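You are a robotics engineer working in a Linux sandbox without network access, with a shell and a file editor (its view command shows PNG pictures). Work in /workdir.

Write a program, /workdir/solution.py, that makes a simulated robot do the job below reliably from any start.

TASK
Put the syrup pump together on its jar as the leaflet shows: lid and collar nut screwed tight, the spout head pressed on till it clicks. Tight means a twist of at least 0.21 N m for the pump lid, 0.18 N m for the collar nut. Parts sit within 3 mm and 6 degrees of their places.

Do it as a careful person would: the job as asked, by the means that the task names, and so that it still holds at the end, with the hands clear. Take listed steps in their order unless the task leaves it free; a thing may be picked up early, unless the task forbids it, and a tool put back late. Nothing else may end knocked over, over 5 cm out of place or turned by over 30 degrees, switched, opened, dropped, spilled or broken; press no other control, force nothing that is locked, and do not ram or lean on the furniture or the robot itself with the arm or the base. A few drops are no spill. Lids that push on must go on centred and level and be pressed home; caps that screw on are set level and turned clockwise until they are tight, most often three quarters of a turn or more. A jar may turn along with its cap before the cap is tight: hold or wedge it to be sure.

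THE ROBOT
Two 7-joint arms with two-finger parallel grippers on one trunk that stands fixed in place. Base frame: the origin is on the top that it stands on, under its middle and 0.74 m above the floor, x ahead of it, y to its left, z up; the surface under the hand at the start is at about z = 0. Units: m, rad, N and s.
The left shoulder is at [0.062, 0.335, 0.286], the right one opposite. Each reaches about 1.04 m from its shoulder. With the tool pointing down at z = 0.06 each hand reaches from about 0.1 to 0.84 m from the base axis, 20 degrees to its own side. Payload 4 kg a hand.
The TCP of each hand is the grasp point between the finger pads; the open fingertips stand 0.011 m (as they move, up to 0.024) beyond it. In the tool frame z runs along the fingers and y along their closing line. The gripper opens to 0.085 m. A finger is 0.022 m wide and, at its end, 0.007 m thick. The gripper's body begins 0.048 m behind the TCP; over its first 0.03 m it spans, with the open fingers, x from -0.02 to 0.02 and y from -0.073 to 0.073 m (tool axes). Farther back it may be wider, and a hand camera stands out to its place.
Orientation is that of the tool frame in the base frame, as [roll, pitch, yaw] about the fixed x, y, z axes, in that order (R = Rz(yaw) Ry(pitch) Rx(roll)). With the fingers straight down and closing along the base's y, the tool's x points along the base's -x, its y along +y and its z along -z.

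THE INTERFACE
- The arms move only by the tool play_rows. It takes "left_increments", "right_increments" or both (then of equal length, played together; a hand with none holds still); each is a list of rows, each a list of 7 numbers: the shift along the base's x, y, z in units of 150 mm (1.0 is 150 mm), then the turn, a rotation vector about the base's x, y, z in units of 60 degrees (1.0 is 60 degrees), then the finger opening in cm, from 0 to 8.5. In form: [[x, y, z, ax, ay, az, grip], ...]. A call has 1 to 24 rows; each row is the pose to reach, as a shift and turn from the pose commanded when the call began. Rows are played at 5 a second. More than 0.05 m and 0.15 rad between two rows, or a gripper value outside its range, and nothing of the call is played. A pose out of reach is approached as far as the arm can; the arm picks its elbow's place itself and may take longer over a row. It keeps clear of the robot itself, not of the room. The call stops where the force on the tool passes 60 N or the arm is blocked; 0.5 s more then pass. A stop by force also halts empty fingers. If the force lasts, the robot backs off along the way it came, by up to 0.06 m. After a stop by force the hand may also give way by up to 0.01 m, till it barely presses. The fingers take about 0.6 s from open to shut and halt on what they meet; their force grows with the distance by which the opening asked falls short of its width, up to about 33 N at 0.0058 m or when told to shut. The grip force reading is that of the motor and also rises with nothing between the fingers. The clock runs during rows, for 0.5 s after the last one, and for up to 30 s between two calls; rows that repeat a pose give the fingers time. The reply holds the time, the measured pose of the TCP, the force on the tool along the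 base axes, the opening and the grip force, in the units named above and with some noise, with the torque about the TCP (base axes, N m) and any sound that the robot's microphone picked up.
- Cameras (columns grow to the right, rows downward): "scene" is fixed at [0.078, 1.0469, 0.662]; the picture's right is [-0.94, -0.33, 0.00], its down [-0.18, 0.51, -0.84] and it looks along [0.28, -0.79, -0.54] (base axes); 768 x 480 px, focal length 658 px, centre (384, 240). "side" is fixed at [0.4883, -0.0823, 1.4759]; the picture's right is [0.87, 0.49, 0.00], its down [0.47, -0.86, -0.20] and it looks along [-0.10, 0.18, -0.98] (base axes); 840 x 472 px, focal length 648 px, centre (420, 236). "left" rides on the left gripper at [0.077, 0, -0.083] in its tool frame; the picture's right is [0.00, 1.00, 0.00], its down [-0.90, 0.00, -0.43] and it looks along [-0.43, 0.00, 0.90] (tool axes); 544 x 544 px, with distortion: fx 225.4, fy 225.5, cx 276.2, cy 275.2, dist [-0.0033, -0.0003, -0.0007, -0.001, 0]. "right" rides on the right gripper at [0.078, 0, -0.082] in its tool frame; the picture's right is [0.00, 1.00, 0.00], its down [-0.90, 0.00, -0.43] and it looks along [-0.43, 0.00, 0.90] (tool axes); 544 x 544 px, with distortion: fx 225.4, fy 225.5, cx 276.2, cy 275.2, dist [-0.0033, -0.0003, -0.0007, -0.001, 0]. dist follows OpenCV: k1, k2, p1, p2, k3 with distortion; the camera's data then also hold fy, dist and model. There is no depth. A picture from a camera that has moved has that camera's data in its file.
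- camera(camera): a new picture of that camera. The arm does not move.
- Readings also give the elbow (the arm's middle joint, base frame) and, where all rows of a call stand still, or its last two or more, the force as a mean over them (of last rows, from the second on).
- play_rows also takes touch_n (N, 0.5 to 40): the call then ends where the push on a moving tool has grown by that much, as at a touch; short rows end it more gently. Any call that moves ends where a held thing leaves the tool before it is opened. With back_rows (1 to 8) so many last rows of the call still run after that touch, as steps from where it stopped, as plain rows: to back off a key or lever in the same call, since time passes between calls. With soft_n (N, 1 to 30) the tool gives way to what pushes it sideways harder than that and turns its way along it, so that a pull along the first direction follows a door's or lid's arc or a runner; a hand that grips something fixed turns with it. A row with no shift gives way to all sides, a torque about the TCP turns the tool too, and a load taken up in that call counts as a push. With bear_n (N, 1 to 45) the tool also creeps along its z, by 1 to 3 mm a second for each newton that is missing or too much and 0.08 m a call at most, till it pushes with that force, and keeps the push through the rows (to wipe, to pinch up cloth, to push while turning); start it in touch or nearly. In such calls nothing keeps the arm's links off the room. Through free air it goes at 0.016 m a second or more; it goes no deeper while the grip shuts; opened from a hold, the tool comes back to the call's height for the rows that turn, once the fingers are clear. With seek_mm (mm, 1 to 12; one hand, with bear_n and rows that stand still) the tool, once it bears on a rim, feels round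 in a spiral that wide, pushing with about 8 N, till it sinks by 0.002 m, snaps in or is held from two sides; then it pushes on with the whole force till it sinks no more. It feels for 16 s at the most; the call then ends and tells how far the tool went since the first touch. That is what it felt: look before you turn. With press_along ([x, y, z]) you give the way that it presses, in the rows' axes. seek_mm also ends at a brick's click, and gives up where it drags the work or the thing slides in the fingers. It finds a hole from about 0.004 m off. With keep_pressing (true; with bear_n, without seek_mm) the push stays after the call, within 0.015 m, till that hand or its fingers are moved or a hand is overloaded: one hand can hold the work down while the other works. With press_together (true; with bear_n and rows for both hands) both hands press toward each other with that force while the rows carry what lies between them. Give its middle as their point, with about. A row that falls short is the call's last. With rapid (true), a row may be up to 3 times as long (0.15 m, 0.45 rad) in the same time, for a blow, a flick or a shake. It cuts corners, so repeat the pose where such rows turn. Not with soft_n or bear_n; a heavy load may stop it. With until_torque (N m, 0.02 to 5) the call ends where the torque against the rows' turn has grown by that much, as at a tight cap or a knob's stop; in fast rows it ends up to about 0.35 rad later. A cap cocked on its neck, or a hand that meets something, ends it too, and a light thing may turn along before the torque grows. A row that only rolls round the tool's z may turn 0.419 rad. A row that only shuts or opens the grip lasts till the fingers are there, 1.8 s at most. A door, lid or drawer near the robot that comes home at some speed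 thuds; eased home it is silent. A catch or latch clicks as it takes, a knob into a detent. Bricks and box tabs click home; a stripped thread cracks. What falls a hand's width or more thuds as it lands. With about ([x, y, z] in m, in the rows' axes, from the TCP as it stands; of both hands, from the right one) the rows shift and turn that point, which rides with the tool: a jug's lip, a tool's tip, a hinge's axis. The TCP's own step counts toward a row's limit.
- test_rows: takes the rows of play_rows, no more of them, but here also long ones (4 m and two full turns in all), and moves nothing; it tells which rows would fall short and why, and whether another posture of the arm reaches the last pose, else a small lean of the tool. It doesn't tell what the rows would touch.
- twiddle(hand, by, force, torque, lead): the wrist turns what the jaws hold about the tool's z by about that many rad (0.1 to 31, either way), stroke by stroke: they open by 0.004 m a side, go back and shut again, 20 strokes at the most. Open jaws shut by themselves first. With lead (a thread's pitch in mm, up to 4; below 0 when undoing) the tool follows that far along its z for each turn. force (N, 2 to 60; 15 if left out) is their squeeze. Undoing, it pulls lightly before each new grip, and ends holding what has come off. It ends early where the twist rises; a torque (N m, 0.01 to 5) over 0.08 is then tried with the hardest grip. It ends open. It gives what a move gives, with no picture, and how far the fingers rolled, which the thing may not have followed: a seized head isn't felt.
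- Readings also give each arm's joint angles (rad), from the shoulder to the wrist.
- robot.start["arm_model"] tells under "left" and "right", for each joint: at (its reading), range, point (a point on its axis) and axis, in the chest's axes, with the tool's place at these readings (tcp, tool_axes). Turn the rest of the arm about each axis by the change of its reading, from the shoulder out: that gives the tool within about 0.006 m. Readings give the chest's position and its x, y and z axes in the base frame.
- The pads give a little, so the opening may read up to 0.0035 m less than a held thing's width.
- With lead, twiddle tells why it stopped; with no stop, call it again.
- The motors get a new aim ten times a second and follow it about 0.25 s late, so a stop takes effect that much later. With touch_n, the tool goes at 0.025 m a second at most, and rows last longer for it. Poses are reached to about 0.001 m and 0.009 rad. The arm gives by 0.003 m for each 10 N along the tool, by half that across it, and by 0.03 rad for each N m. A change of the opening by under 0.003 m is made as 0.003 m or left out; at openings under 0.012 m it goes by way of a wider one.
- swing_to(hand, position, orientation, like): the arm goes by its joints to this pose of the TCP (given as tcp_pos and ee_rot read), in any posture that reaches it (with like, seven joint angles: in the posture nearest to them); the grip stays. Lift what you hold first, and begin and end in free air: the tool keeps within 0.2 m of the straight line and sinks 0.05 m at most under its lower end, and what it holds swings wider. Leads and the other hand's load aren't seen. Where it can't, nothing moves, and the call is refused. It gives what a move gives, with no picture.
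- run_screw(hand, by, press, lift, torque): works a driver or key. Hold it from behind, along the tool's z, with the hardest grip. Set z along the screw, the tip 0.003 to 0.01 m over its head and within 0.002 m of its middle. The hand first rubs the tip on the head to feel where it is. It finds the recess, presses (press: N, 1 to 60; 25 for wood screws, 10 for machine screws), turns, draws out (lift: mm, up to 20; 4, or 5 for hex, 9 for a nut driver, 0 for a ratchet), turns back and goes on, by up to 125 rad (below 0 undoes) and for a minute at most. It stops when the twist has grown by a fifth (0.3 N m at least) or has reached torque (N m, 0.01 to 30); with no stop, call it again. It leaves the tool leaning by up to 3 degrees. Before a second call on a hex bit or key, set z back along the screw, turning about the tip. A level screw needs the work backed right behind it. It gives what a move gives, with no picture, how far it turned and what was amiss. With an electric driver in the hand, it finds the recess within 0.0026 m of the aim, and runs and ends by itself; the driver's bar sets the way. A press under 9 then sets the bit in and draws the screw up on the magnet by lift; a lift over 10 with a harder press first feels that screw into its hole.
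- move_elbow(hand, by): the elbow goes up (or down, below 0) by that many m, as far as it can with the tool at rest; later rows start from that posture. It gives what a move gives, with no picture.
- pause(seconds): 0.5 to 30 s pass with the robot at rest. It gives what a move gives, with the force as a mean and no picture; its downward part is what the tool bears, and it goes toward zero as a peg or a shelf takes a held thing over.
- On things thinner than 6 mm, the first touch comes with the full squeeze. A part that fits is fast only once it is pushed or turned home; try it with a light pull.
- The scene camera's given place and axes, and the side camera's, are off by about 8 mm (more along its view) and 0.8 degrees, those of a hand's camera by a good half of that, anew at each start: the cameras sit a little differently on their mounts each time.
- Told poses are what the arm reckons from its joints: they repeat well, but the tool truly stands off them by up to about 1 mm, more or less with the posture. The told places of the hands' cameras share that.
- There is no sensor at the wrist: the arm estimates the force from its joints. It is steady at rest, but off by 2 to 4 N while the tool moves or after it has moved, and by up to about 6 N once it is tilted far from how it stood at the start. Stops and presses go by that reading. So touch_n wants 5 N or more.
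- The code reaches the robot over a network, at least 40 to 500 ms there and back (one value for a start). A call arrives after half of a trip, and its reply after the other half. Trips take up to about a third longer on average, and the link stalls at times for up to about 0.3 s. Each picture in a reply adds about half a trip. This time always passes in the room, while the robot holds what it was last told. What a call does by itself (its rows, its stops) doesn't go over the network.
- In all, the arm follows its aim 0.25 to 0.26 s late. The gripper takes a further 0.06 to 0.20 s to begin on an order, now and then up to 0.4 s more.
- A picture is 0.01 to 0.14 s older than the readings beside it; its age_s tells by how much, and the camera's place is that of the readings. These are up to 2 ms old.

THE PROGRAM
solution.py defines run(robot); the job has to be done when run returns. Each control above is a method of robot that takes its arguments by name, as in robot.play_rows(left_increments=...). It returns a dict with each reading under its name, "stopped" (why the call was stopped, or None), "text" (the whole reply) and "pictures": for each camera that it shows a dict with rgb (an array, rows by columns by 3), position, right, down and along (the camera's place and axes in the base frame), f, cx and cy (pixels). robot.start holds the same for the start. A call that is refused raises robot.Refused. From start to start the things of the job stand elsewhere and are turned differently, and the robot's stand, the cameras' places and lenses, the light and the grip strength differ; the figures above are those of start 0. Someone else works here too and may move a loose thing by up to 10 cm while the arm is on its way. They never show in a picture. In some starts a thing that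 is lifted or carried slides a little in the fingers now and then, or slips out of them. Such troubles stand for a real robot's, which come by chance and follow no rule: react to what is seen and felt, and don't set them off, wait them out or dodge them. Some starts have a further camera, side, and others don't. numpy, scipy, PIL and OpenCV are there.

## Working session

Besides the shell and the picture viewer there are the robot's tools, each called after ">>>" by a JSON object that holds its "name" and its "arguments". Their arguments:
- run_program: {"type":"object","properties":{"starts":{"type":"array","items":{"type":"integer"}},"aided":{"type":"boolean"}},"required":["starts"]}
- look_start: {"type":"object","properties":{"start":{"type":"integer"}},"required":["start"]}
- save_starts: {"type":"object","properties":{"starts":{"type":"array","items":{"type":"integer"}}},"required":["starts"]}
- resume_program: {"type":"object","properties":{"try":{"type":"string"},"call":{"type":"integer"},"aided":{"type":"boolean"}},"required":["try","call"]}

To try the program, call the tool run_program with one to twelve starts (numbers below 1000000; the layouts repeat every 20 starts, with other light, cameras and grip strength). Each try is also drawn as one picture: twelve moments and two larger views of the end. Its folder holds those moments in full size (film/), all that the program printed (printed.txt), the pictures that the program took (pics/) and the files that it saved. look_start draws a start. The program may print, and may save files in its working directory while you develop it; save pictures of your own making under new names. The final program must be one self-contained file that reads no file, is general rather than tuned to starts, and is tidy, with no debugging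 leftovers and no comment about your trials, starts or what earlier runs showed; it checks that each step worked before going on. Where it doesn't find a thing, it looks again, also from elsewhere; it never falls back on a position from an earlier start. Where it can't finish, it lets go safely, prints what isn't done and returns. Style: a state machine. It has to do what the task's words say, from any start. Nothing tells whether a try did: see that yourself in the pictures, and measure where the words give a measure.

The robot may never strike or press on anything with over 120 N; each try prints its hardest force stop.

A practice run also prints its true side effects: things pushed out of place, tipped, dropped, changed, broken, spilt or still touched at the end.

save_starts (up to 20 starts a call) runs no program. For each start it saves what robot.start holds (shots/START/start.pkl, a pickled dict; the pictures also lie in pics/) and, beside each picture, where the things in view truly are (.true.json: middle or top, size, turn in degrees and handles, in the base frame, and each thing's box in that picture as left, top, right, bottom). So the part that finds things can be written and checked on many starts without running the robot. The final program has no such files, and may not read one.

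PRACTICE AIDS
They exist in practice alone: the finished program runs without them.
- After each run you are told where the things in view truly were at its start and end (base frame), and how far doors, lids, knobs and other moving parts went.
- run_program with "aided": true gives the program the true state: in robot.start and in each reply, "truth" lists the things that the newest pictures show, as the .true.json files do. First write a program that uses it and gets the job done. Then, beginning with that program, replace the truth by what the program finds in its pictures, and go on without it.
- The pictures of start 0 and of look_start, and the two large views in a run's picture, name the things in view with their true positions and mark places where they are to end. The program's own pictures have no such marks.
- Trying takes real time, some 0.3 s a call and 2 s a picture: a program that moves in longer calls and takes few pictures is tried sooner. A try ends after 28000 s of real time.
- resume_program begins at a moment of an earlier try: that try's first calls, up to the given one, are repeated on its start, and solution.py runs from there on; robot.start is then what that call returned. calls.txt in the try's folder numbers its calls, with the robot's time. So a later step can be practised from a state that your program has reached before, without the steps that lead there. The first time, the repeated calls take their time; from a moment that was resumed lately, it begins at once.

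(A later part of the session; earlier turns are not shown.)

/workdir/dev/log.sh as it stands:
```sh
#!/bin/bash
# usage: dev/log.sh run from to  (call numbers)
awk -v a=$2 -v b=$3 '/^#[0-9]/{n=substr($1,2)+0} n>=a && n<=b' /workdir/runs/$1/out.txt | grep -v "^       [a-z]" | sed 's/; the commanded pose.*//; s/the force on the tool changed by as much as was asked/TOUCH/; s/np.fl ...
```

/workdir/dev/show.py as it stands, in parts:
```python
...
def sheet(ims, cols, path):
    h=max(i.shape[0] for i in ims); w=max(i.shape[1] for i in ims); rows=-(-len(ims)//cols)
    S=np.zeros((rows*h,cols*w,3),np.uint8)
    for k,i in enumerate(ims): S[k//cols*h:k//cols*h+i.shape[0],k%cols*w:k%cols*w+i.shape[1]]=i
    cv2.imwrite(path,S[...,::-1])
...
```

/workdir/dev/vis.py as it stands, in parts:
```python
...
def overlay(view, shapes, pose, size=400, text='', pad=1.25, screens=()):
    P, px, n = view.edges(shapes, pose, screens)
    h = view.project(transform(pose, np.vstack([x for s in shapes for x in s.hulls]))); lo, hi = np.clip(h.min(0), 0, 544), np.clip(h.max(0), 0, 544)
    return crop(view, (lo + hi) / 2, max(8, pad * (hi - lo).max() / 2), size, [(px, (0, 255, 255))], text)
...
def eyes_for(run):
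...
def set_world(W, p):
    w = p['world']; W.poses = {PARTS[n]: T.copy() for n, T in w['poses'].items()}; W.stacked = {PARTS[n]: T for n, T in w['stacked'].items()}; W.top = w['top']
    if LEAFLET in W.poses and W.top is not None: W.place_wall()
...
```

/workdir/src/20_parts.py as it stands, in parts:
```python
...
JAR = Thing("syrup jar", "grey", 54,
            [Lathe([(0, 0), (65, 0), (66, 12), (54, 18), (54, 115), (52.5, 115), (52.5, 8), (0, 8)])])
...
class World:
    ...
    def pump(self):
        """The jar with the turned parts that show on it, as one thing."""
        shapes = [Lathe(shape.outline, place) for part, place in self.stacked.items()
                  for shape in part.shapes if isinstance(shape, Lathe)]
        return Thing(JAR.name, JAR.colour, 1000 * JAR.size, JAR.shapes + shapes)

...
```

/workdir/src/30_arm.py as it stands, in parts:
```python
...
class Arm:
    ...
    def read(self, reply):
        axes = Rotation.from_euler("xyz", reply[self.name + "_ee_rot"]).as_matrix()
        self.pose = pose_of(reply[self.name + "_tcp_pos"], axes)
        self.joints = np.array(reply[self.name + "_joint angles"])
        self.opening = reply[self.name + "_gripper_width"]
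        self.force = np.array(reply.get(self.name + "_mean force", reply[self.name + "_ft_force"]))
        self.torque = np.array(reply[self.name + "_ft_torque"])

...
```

>>> {"name": "run_program", "arguments": {"starts": [61,62,63,64,65,66,67,68,69,70,71,72], "aided": true}}

```text
start 61: the program ran to its end; ended at 687 s after 417 calls; force stops 0; side effects: none; picture: runs/013_start61/film.png
truly, at the start (base frame, m): syrup jar middle [0.413, 0.131, 0.058], turned -116.0 degrees; pump barrel middle [0.251, -0.233, 0.016], turned 153.0 degrees; valve ball middle [0.172, 0.053, 0.007], turned 145.0 degrees; pump spring middle [0.269, 0.054, 0.023], turned -42.0 degrees; pump plunger middle [0.255, -0.145, 0.054], turned 155.0 degrees; guide bush middle [0.116, -0.2, 0.013], turned -56.0 degrees; portion ring middle [0.296, 0.003, 0.008], turned -2.0 degrees; pump lid middle [0.619, 0.045, 0.022], turned -53.0 degrees; collar nut middle [0.681, -0.132, 0.014], turned 79.0 degrees; spout head middle [0.799, 0.02, 0.013], turned 101.0 degrees; drain rack middle [0.277, -0.156, 0.027], turned 155.0 degrees; leaflet middle [0.665, -0.336, 0.133], turned 172.0 degrees
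truly, at the end (base frame, m): syrup jar middle [0.414, 0.131, 0.058], turned -116.0 degrees; pump barrel middle [0.413, 0.131, 0.088], turned -150.0 degrees; pump spring middle [0.413, 0.131, 0.109], turned -47.0 degrees; pump plunger middle [0.413, 0.131, 0.177], turned 103.0 degrees; guide bush middle [0.413, 0.131, 0.162], turned -160.0 degrees; portion ring middle [0.413, 0.131, 0.182], turned -2.0 degrees; pump lid middle [0.414, 0.131, 0.127], turned 128.0 degrees; collar nut middle [0.414, 0.131, 0.15], turned 75.0 degrees; spout head middle [0.799, 0.02, 0.013], turned 101.0 degrees
insert: the pump barrel stands 57 mm high
read_label: the syrup jar is not where it was
read_label: the syrup jar is not where it was
read_label: the syrup jar is not where it was
read_label: the syrup jar is not where it was
not done: spout head

start 62: the program ran to its end; ended at 861 s after 483 calls; force stops 0; side effects: none; picture: runs/013_start62/film.png
truly, at the start (base frame, m): syrup jar middle [0.484, 0.009, 0.058], turned -173.0 degrees; pump barrel middle [0.374, -0.157, 0.014], turned 127.0 degrees; valve ball middle [0.589, -0.192, 0.007], turned -43.0 degrees; pump spring middle [0.42, -0.2, 0.023], turned 19.0 degrees; pump plunger middle [0.216, -0.148, 0.054], turned -172.0 degrees; guide bush middle [0.081, 0.048, 0.013], turned 157.0 degrees; portion ring middle [0.308, -0.01, 0.008], turned 70.0 degrees; pump lid middle [0.725, -0.113, 0.022], turned -83.0 degrees; collar nut middle [0.593, 0.133, 0.014], turned -168.0 degrees; spout head middle [0.756, 0.004, 0.013], turned 1.0 degrees; leaflet middle [0.761, -0.334, 0.133], turned -176.0 degrees; drain rack middle [0.241, -0.144, 0.027], turned -172.0 degrees
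truly, at the end (base frame, m): syrup jar middle [0.484, 0.009, 0.058], turned -173.0 degrees; pump barrel middle [0.484, 0.01, 0.088], turned 49.0 degrees; valve ball middle [0.484, 0.01, 0.091], turned -10.0 degrees; pump spring middle [0.484, 0.011, 0.109], turned 20.0 degrees; pump plunger middle [0.484, 0.01, 0.177], turned 135.0 degrees; guide bush middle [0.484, 0.01, 0.162], turned -172.0 degrees; portion ring middle [0.484, 0.01, 0.182], turned 70.0 degrees; pump lid middle [0.484, 0.009, 0.127], turned 95.0 degrees; collar nut middle [0.484, 0.009, 0.15], turned 180.0 degrees; spout head middle [0.756, 0.004, 0.013], turned 1.0 degrees
read_label: the syrup jar is not where it was
read_label: the syrup jar is not where it was
read_label: the syrup jar is not where it was
not done: spout head

start 63: the program ran to its end; ended at 1054 s after 531 calls; force stops 0; side effects: none; picture: runs/013_start63/film.png
truly, at the start (base frame, m): syrup jar middle [0.49, -0.107, 0.058], turned 8.0 degrees; pump barrel middle [0.174, -0.17, 0.014], turned -80.0 degrees; pump spring middle [0.48, 0.006, 0.023], turned -69.0 degrees; pump plunger middle [0.171, -0.016, 0.054], turned 160.0 degrees; guide bush middle [0.472, 0.126, 0.013], turned 81.0 degrees; portion ring middle [0.33, 0.127, 0.008], turned 128.0 degrees; pump lid middle [0.7, -0.103, 0.022], turned 31.0 degrees; collar nut middle [0.589, 0.195, 0.014], turned 30.0 degrees; spout head middle [0.83, -0.029, 0.013], turned -75.0 degrees; leaflet middle [0.796, -0.325, 0.133], turned 177.0 degrees; drain rack middle [0.195, -0.024, 0.027], turned 160.0 degrees
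truly, at the end (base frame, m): syrup jar middle [0.49, -0.106, 0.058], turned 8.0 degrees; pump barrel middle [0.489, -0.107, 0.088], turned -33.0 degrees; pump spring middle [0.49, -0.106, 0.109], turned -75.0 degrees; pump plunger middle [0.489, -0.106, 0.177], turned 163.0 degrees; guide bush middle [0.489, -0.106, 0.162], turned 80.0 degrees; portion ring middle [0.489, -0.107, 0.182], turned 131.0 degrees; pump lid middle [0.49, -0.106, 0.127], turned -152.0 degrees; collar nut middle [0.49, -0.106, 0.15], turned 25.0 degrees; spout head middle [0.83, -0.029, 0.013], turned -75.0 degrees; drain rack middle [0.195, -0.024, 0.027], turned 160.0 degrees
align: a move ended early: stopped in row 9 (right hand): the held thing left the tool; the commanded pose is now the measured one
align: a move ended early: stopped in row 7 (right hand): the held thing left the tool; the commanded pose is now the measured one
approach: the portion ring is not where it was
read_label: the syrup jar is not where it was
read_label: the syrup jar is not where it was
read_label: the syrup jar is not where it was
Traceback (most recent call last):
  File "solution.py", line 2089, in run
    try: job.run()
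         ~~~~~~~^^
  File "solution.py", line 1574, in run
    state = state()
  File "solution.py", line 2078, in g
    if spy.last['clock'] > 1000: raise RuntimeError('dev time limit')
                                 ^^^^^^^^^^^^^^^^^^^^^^^^^^^^^^^^^^^^
RuntimeError: dev time limit

start 64: the program ran to its end; ended at 936 s after 523 calls; force stops 0; side effects: none; picture: runs/013_start64/film.png
truly, at the start (base frame, m): syrup jar middle [0.174, -0.012, 0.058], turned 79.0 degrees; pump barrel middle [0.293, -0.306, 0.014], turned -89.0 degrees; valve ball middle [0.215, -0.289, 0.007], turned 9.0 degrees; pump spring middle [0.252, -0.205, 0.023], turned -66.0 degrees; pump plunger middle [0.349, -0.206, 0.054], turned -93.0 degrees; guide bush middle [0.523, -0.121, 0.013], turned 121.0 degrees; portion ring middle [0.17, -0.171, 0.008], turned -82.0 degrees; pump lid middle [0.162, 0.194, 0.022], turned 85.0 degrees; collar nut middle [0.236, 0.385, 0.014], turned -131.0 degrees; spout head middle [0.413, 0.063, 0.013], turned -138.0 degrees; drain rack middle [0.351, -0.181, 0.027], turned -93.0 degrees; leaflet middle [0.461, 0.402, 0.133], turned -79.0 degrees
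truly, at the end (base frame, m): syrup jar middle [0.174, -0.012, 0.058], turned 79.0 degrees; pump barrel middle [0.173, -0.012, 0.088], turned -126.0 degrees; valve ball middle [0.173, -0.012, 0.091], turned 134.0 degrees; pump spring middle [0.174, -0.012, 0.109], turned -72.0 degrees; pump plunger middle [0.173, -0.012, 0.177], turned -102.0 degrees; guide bush middle [0.173, -0.011, 0.162], turned 109.0 degrees; portion ring middle [0.173, -0.012, 0.182], turned -113.0 degrees; pump lid middle [0.174, -0.012, 0.127], turned -66.0 degrees; collar nut middle [0.174, -0.012, 0.15], turned -149.0 degrees; spout head middle [0.413, 0.063, 0.013], turned -138.0 degrees; leaflet middle [0.461, 0.402, 0.133], turned -79.0 degrees; drain rack middle [0.351, -0.181, 0.027], turned -93.0 degrees
read_label: the syrup jar is not where it was
read_label: the syrup jar is not where it was
read_label: the syrup jar is not where it was
not done: spout head

start 65: the program ran to its end; ended at 834 s after 491 calls; force stops 0; side effects: none; picture: runs/013_start65/film.png
truly, at the start (base frame, m): syrup jar middle [0.195, 0.096, 0.058], turned -156.0 degrees; pump barrel middle [0.511, -0.142, 0.014], turned 105.0 degrees; valve ball middle [0.289, 0.229, 0.007], turned -61.0 degrees; pump spring middle [0.407, 0.169, 0.023], turned -105.0 degrees; pump plunger middle [0.449, -0.008, 0.054], turned -93.0 degrees; guide bush middle [0.277, -0.033, 0.013], turned -28.0 degrees; portion ring middle [0.28, -0.107, 0.008], turned -22.0 degrees; pump lid middle [0.302, 0.368, 0.022], turned 88.0 degrees; collar nut middle [0.219, 0.25, 0.014], turned -27.0 degrees; spout head middle [0.131, 0.532, 0.013], turned 34.0 degrees; leaflet middle [0.565, 0.4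, 0.133], turned -92.0 degrees; drain rack middle [0.45, 0.016, 0.027], turned -93.0 degrees
truly, at the end (base frame, m): syrup jar middle [0.195, 0.096, 0.058], turned -156.0 degrees; pump barrel middle [0.195, 0.096, 0.088], turned 152.0 degrees; pump spring middle [0.194, 0.096, 0.109], turned -118.0 degrees; pump plunger middle [0.194, 0.096, 0.177], turned -91.0 degrees; guide bush middle [0.194, 0.096, 0.162], turned -28.0 degrees; portion ring middle [0.194, 0.096, 0.182], turned -23.0 degrees; pump lid middle [0.195, 0.096, 0.127], turned -132.0 degrees; collar nut middle [0.195, 0.096, 0.15], turned -34.0 degrees; spout head middle [0.131, 0.532, 0.013], turned 34.0 degrees; leaflet middle [0.565, 0.4, 0.133], turned -92.0 degrees
read_label: the syrup jar is not where it was
read_label: the syrup jar is not where it was
read_label: the syrup jar is not where it was
not done: spout head

start 66: the program ran to its end; ended at 857 s after 469 calls; force stops 0; side effects: none; picture: runs/013_start66/film.png
truly, at the start (base frame, m): syrup jar middle [0.373, 0.082, 0.058], turned -80.0 degrees; pump barrel middle [0.434, -0.133, 0.016], turned -27.0 degrees; valve ball middle [0.431, -0.383, 0.007], turned 87.0 degrees; pump spring middle [0.489, -0.291, 0.023], turned 59.0 degrees; pump plunger middle [0.371, -0.211, 0.054], turned -91.0 degrees; guide bush middle [0.218, -0.306, 0.013], turned -83.0 degrees; portion ring middle [0.442, -0.273, 0.008], turned -125.0 degrees; pump lid middle [0.374, 0.303, 0.022], turned -87.0 degrees; collar nut middle [0.192, 0.177, 0.014], turned 124.0 degrees; spout head middle [0.194, 0.043, 0.013], turned -132.0 degrees; leaflet middle [0.629, 0.252, 0.133], turned -94.0 degrees; drain rack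 middle [0.372, -0.186, 0.027], turned -91.0 degrees
truly, at the end (base frame, m): syrup jar middle [0.373, 0.081, 0.058], turned -80.0 degrees; pump barrel middle [0.373, 0.081, 0.088], turned -141.0 degrees; pump spring middle [0.374, 0.081, 0.109], turned 40.0 degrees; pump plunger middle [0.374, 0.082, 0.177], turned -92.0 degrees; guide bush middle [0.373, 0.082, 0.162], turned -112.0 degrees; portion ring middle [0.374, 0.082, 0.182], turned -126.0 degrees; pump lid middle [0.373, 0.081, 0.127], turned 93.0 degrees; collar nut middle [0.373, 0.081, 0.15], turned 91.0 degrees; spout head middle [0.378, 0.05, 0.224], turned -82.0 degrees
align: the syrup jar is not where it was
read_label: the syrup jar is not where it was
read_label: the syrup jar is not where it was
the pump is put together

start 67: the program ran to its end; ended at 817 s after 409 calls; force stops 0; side effects: none; picture: runs/013_start67/film.png
truly, at the start (base frame, m): syrup jar middle [0.257, 0.205, 0.058], turned -45.0 degrees; pump barrel middle [0.329, -0.202, 0.014], turned 163.0 degrees; valve ball middle [0.228, -0.136, 0.007], turned 91.0 degrees; pump spring middle [0.403, 0.017, 0.023], turned 124.0 degrees; pump plunger middle [0.424, -0.162, 0.054], turned -107.0 degrees; guide bush middle [0.318, -0.147, 0.013], turned -120.0 degrees; portion ring middle [0.174, 0.062, 0.008], turned -142.0 degrees; pump lid middle [0.266, 0.427, 0.022], turned 49.0 degrees; collar nut middle [0.562, 0.111, 0.014], turned 9.0 degrees; spout head middle [0.428, 0.178, 0.013], turned -110.0 degrees; drain rack middle [0.432, -0.138, 0.027], turned -107.0 degrees; leaflet middle [0.638, 0.409, 0.133], turned -90.0 degrees
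truly, at the end (base frame, m): syrup jar middle [0.256, 0.205, 0.058], turned -45.0 degrees; pump barrel middle [0.256, 0.205, 0.088], turned 137.0 degrees; valve ball middle [0.256, 0.205, 0.091], turned 103.0 degrees; pump spring middle [0.256, 0.204, 0.109], turned 144.0 degrees; pump plunger middle [0.256, 0.205, 0.177], turned -100.0 degrees; guide bush middle [0.255, 0.205, 0.162], turned -118.0 degrees; portion ring middle [0.255, 0.204, 0.182], turned -142.0 degrees; pump lid middle [0.256, 0.205, 0.127], turned -146.0 degrees; collar nut middle [0.256, 0.205, 0.15], turned -4.0 degrees; spout head middle [0.428, 0.178, 0.013], turned -110.0 degrees; drain rack middle [0.432, -0.138, 0.027], turned -107.0 degrees
read_label: the syrup jar is not where it was
read_label: the syrup jar is not where it was
read_label: the syrup jar is not where it was
read_label: the syrup jar is not where it was
not done: spout head

start 68: the program ran to its end; ended at 926 s after 540 calls; force stops 0; side effects: none; picture: runs/013_start68/film.png
truly, at the start (base frame, m): syrup jar middle [0.274, 0.041, 0.058], turned -86.0 degrees; pump barrel middle [0.33, -0.34, 0.014], turned -36.0 degrees; valve ball middle [0.188, -0.103, 0.007], turned -76.0 degrees; pump spring middle [0.561, -0.142, 0.023], turned -16.0 degrees; pump plunger middle [0.329, -0.187, 0.054], turned -88.0 degrees; guide bush middle [0.415, -0.23, 0.013], turned -130.0 degrees; portion ring middle [0.269, -0.288, 0.008], turned 75.0 degrees; pump lid middle [0.332, 0.223, 0.022], turned 6.0 degrees; collar nut middle [0.156, 0.282, 0.014], turned -1.0 degrees; spout head middle [0.503, -0.036, 0.013], turned -59.0 degrees; leaflet middle [0.637, 0.292, 0.133], turned -89.0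 degrees; drain rack middle [0.328, -0.162, 0.027], turned -88.0 degrees
truly, at the end (base frame, m): syrup jar middle [0.275, 0.04, 0.058], turned -86.0 degrees; pump barrel middle [0.275, 0.039, 0.088], turned -144.0 degrees; valve ball middle [0.275, 0.039, 0.091], turned -76.0 degrees; pump spring middle [0.275, 0.039, 0.109], turned -13.0 degrees; pump plunger middle [0.275, 0.039, 0.177], turned -93.0 degrees; guide bush middle [0.275, 0.039, 0.162], turned -130.0 degrees; portion ring middle [0.275, 0.039, 0.182], turned 75.0 degrees; pump lid middle [0.275, 0.04, 0.127], turned -174.0 degrees; collar nut middle [0.275, 0.04, 0.15], turned -32.0 degrees; spout head middle [0.503, -0.036, 0.013], turned -59.0 degrees
approach: the collar nut is not where it was
read_label: the syrup jar is not where it was
read_label: the syrup jar is not where it was
read_label: the syrup jar is not where it was
not done: spout head

start 69: the program ran to its end; ended at 684 s after 411 calls; force stops 0; side effects: none; picture: runs/013_start69/film.png
truly, at the start (base frame, m): syrup jar middle [0.384, 0.086, 0.058], turned -90.0 degrees; pump barrel middle [0.251, 0.051, 0.014], turned 161.0 degrees; valve ball middle [0.437, -0.016, 0.007], turned 36.0 degrees; pump spring middle [0.281, -0.167, 0.023], turned 126.0 degrees; pump plunger middle [0.428, -0.225, 0.054], turned -78.0 degrees; guide bush middle [0.327, -0.065, 0.013], turned 158.0 degrees; portion ring middle [0.273, -0.229, 0.008], turned 0.0 degrees; pump lid middle [0.411, 0.307, 0.022], turned -22.0 degrees; collar nut middle [0.219, -0.077, 0.014], turned -111.0 degrees; spout head middle [0.251, 0.246, 0.013], turned 159.0 degrees; drain rack middle [0.423, -0.2, 0.027], turned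 -78.0 degrees
truly, at the end (base frame, m): syrup jar middle [0.385, 0.086, 0.058], turned -90.0 degrees; pump barrel middle [0.385, 0.085, 0.088], turned 126.0 degrees; valve ball middle [0.385, 0.085, 0.092], turned 22.0 degrees; pump spring middle [0.385, 0.086, 0.109], turned 114.0 degrees; pump plunger middle [0.385, 0.086, 0.177], turned -74.0 degrees; guide bush middle [0.385, 0.086, 0.162], turned 159.0 degrees; portion ring middle [0.385, 0.086, 0.182], turned -31.0 degrees; pump lid middle [0.385, 0.086, 0.127], turned 161.0 degrees; collar nut middle [0.385, 0.086, 0.15], turned -160.0 degrees; spout head middle [0.251, 0.246, 0.013], turned 159.0 degrees
read_label: the syrup jar is not where it was
read_label: the syrup jar is not where it was
read_label: the syrup jar is not where it was
read_label: the syrup jar is not where it was
not done: spout head

start 70: the program ran to its end; ended at 812 s after 442 calls; force stops 0; side effects: none; picture: runs/013_start70/film.png
truly, at the start (base frame, m): syrup jar middle [0.352, 0.223, 0.058], turned 91.0 degrees; pump barrel middle [0.146, -0.002, 0.014], turned -89.0 degrees; valve ball middle [0.343, -0.238, 0.007], turned 65.0 degrees; pump spring middle [0.18, 0.115, 0.023], turned -78.0 degrees; pump plunger middle [0.309, -0.031, 0.054], turned -105.0 degrees; guide bush middle [0.539, 0.086, 0.013], turned 104.0 degrees; portion ring middle [0.27, -0.157, 0.008], turned -136.0 degrees; pump lid middle [0.347, 0.384, 0.022], turned 83.0 degrees; collar nut middle [0.194, 0.225, 0.014], turned 11.0 degrees; spout head middle [0.152, 0.451, 0.013], turned -132.0 degrees; leaflet middle [0.541, 0.367, 0.133], turned -90.0 degrees; drain rack middle [0.315, -0.007, 0.027], turned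 -105.0 degrees
truly, at the end (base frame, m): syrup jar middle [0.352, 0.222, 0.058], turned 91.0 degrees; pump barrel middle [0.352, 0.221, 0.088], turned -48.0 degrees; valve ball middle [0.352, 0.221, 0.091], turned 29.0 degrees; pump spring middle [0.352, 0.22, 0.109], turned -85.0 degrees; pump plunger middle [0.352, 0.221, 0.177], turned -95.0 degrees; guide bush middle [0.352, 0.221, 0.162], turned 148.0 degrees; portion ring middle [0.352, 0.221, 0.182], turned 0.0 degrees; pump lid middle [0.352, 0.222, 0.127], turned -108.0 degrees; collar nut middle [0.352, 0.222, 0.15], turned -40.0 degrees; spout head middle [0.352, 0.253, 0.224], turned 90.0 degrees
align: a move ended early: stopped in row 9 (left hand): the held thing left the tool; the commanded pose is now the measured one
read_label: the syrup jar is not where it was
the pump is put together

start 71: the program ran to its end; ended at 649 s after 367 calls; force stops 0; side effects: none; picture: runs/013_start71/film.png
truly, at the start (base frame, m): syrup jar middle [0.34, 0.076, 0.058], turned -95.0 degrees; pump barrel middle [0.397, -0.227, 0.016], turned 49.0 degrees; valve ball middle [0.246, -0.231, 0.007], turned -121.0 degrees; pump spring middle [0.439, -0.031, 0.023], turned -173.0 degrees; pump plunger middle [0.463, -0.24, 0.054], turned -109.0 degrees; guide bush middle [0.176, -0.007, 0.013], turned 178.0 degrees; portion ring middle [0.333, -0.111, 0.008], turned 120.0 degrees; pump lid middle [0.36, 0.278, 0.022], turned -81.0 degrees; collar nut middle [0.192, 0.116, 0.014], turned 48.0 degrees; spout head middle [0.177, 0.433, 0.013], turned 117.0 degrees; drain rack middle [0.472, -0.217, 0.027], turned -109.0 degrees; leaflet middle [0.591, 0.422, 0.133], turned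 -95.0 degrees
truly, at the end (base frame, m): syrup jar middle [0.34, 0.076, 0.058], turned -95.0 degrees; pump barrel middle [0.34, 0.077, 0.088], turned -142.0 degrees; valve ball middle [0.34, 0.077, 0.091], turned -84.0 degrees; pump spring middle [0.34, 0.076, 0.109], turned -171.0 degrees; pump plunger middle [0.341, 0.077, 0.177], turned -108.0 degrees; guide bush middle [0.34, 0.077, 0.162], turned 178.0 degrees; portion ring middle [0.333, -0.111, 0.008], turned 120.0 degrees; pump lid middle [0.34, 0.076, 0.127], turned 96.0 degrees; collar nut middle [0.192, 0.116, 0.014], turned 48.0 degrees; spout head middle [0.177, 0.433, 0.013], turned 117.0 degrees; leaflet middle [0.591, 0.422, 0.133], turned -95.0 degrees
insert: the pump barrel stands 67 mm high
check: the guide bush is not in its place
not done: guide bush, collar nut, portion ring, spout head

start 72: the program ran to its end; ended at 957 s after 482 calls; force stops 0; side effects: none; picture: runs/013_start72/film.png
truly, at the start (base frame, m): syrup jar middle [0.448, -0.124, 0.058], turned 80.0 degrees; pump barrel middle [0.257, -0.122, 0.016], turned -2.0 degrees; valve ball middle [0.247, -0.03, 0.015], turned 36.0 degrees; pump spring middle [0.392, 0.19, 0.023], turned -53.0 degrees; pump plunger middle [0.225, -0.08, 0.054], turned -144.0 degrees; guide bush middle [0.621, -0.039, 0.013], turned -103.0 degrees; portion ring middle [0.517, 0.127, 0.008], turned 164.0 degrees; pump lid middle [0.736, -0.102, 0.022], turned 69.0 degrees; collar nut middle [0.421, 0.04, 0.014], turned -56.0 degrees; spout head middle [0.549, 0.219, 0.013], turned 13.0 degrees; leaflet middle [0.623, -0.339, 0.133], turned -177.0 degrees; drain rack middle [0.245, -0.065, 0.027], turned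 -144.0 degrees
truly, at the end (base frame, m): syrup jar middle [0.449, -0.123, 0.058], turned 80.0 degrees; pump barrel middle [0.448, -0.122, 0.088], turned -16.0 degrees; valve ball middle [0.448, -0.122, 0.091], turned -50.0 degrees; pump spring middle [0.448, -0.122, 0.109], turned -57.0 degrees; pump plunger middle [0.448, -0.122, 0.177], turned -131.0 degrees; guide bush middle [0.448, -0.122, 0.162], turned -111.0 degrees; portion ring middle [0.448, -0.123, 0.182], turned 164.0 degrees; pump lid middle [0.449, -0.123, 0.127], turned -123.0 degrees; collar nut middle [0.449, -0.123, 0.15], turned -65.0 degrees; spout head middle [0.549, 0.219, 0.013], turned 13.0 degrees; leaflet middle [0.623, -0.339, 0.133], turned -177.0 degrees
approach: the pump lid is not where it was
align: a move ended early: stopped in row 1 (right hand): the held thing left the tool; the commanded pose is now the measured one
read_label: the syrup jar is not where it was
read_label: the syrup jar is not where it was
read_label: the syrup jar is not where it was
read_label: the syrup jar is not where it was
not done: spout head
```

```bash
cd /workdir; for s in 61 62 64 66 70; do echo == $s; grep -A5 "read_label spout" runs/013_start$s/out.txt | grep -v "^#\|^--\|top \[" | grep "refind\|label" | head -12; done; echo; dev/log.sh 013_start71 240 370 | head -50
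```

```text
== 61
      refind syrup jar 0.53 err [-2.4  0.3 -0.7] 0.0deg
read_label: the syrup jar is not where it was
      refind syrup jar 0.57 err [-1.7  0.4 -0.5] 0.0deg
read_label: the syrup jar is not where it was
      refind syrup jar 0.59 err [-1.4  1.  -0.3] 0.0deg
read_label: the syrup jar is not where it was
      refind syrup jar 0.58 err [-1.4  0.7 -0.2] 0.0deg
read_label: the syrup jar is not where it was
== 62
      refind syrup jar 0.19 err [-0.3  0.6 -0.9] 0.0deg
read_label: the syrup jar is not where it was
      refind syrup jar 0.41 err [-0.5  0.4 -1.1] 0.0deg
read_label: the syrup jar is not where it was
      refind syrup jar 0.41 err [-0.2  0.4 -1.1] 0.0deg
read_label: the syrup jar is not where it was
== 64
      refind syrup jar 0.24 err [-0.4 -0.  -0.6] 0.0deg
read_label: the syrup jar is not where it was
      refind syrup jar 0.45 err [-0.1  0.1 -0.6] 0.0deg
read_label: the syrup jar is not where it was
      refind syrup jar 0.43 err [-0.3  0.1 -0.5] 0.0deg
read_label: the syrup jar is not where it was
== 66
      refind syrup jar 0.55 err [ 0.4  0.4 -0.8] 0.0deg
read_label: the syrup jar is not where it was
      refind syrup jar 0.64 err [ 0.6  0.1 -0.5] 0.0deg
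      label None true -80
      refind syrup jar 0.66 err [-0.4  1.4 -0.4] 0.0deg
      label None true -80
      refind syrup jar 0.45 err [-0.1  2.2 -0.5] 0.0deg
      refind syrup jar 0.64 err [ 0.5  0.1 -0.7] 0.0deg
      label None true -80
      refind syrup jar 0.64 err [-0.5  1.6 -0.5] 0.0deg
      label 278 true -80
== 70
      refind syrup jar 0.68 err [ 0.7 -0.7 -0.1] 0.0deg
      label None true 91
      refind syrup jar 0.55 err [ 1.1 -0.7 -0.1] 0.0deg
read_label: the syrup jar is not where it was
      refind syrup jar 0.83 err [ 0.8 -1.   0.1] 0.0deg
      label 90 true 91

#244 t=400 survey guide bush
      on pump guide bush 0.53 off [ 0.1  0.5 -2.2] lean 0.4 yaw -0.0 err [ 0.4 -0.7 -3.2] 0.3deg
      top [ -9. -54.  79.  71.] walls [(array([ 1., -0.,  0.]), (0.7750000000000006))]
#271 t=452 choose guide bush
      plan left guide bush cost 2.02 tilt 0 w 0.0178 final True cpu 0.0
#271 t=452 search guide bush
      on pump guide bush 0.57 off [0.2 1.1 0.4] lean 0.7 yaw -0.0 err [ 0.4 -0.  -0.6] 0.7deg
      top [ -9. -54.  79.  71.] walls [(array([ 1., -0.,  0.]), (0.7750000000000006))]
#308 t=530 choose guide bush
      plan left guide bush cost 2.02 tilt 0 w 0.0178 final True cpu 0.0
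#308 t=530 search guide bush
      on pump guide bush 0.57 off [-0.3  0.7 -1.3] lean 0.4 yaw 0.0 err [ 0.1 -0.5 -2.4] 0.4deg
      top [ -9. -54.  79.  71.] walls [(array([ 1., -0.,  0.]), (0.7750000000000006))]
#337 t=586 choose guide bush
      plan left guide bush cost 2.02 tilt 0 w 0.0178 final True cpu 0.0
#337 t=586 search guide bush
      on pump guide bush 0.58 off [0.  1.5 0.2] lean 0.9 yaw 0.1 err [ 0.3  0.5 -0.8] 0.9deg
      top [ -9. -54.  79.  71.] walls [(array([ 1., -0.,  0.]), (0.7750000000000006))]
#366 t=643 choose guide bush
      plan left guide bush cost 2.02 tilt 0 w 0.0178 final True cpu 0.0
#366 t=643 search guide bush
#366 t=643 finish guide bush
not done: guide bush, collar nut, portion ring, spout head
```

```bash
cd /workdir; cat > /tmp/v.py <<'E'
exec(open('/workdir/dev/vis.py').read())
ims=[]
for run in ['013_start61','013_start62','013_start64','013_start66','013_start69','013_start70']:
  P, eyes, look = eyes_for(run); k=0
  for p in P:
    if p['tag'].startswith('read_label') and k<2:
        k+=1; set_world(eyes.world,p); v=look(p); ims.append(overlay(v,eyes.world.pump().shapes,eyes.world.poses[JAR],400,f"{run} {p['i']}",1.3))
sheet(ims,4,'view/s.png')
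E
python3 /tmp/v.py
```

```text
(no output)
```

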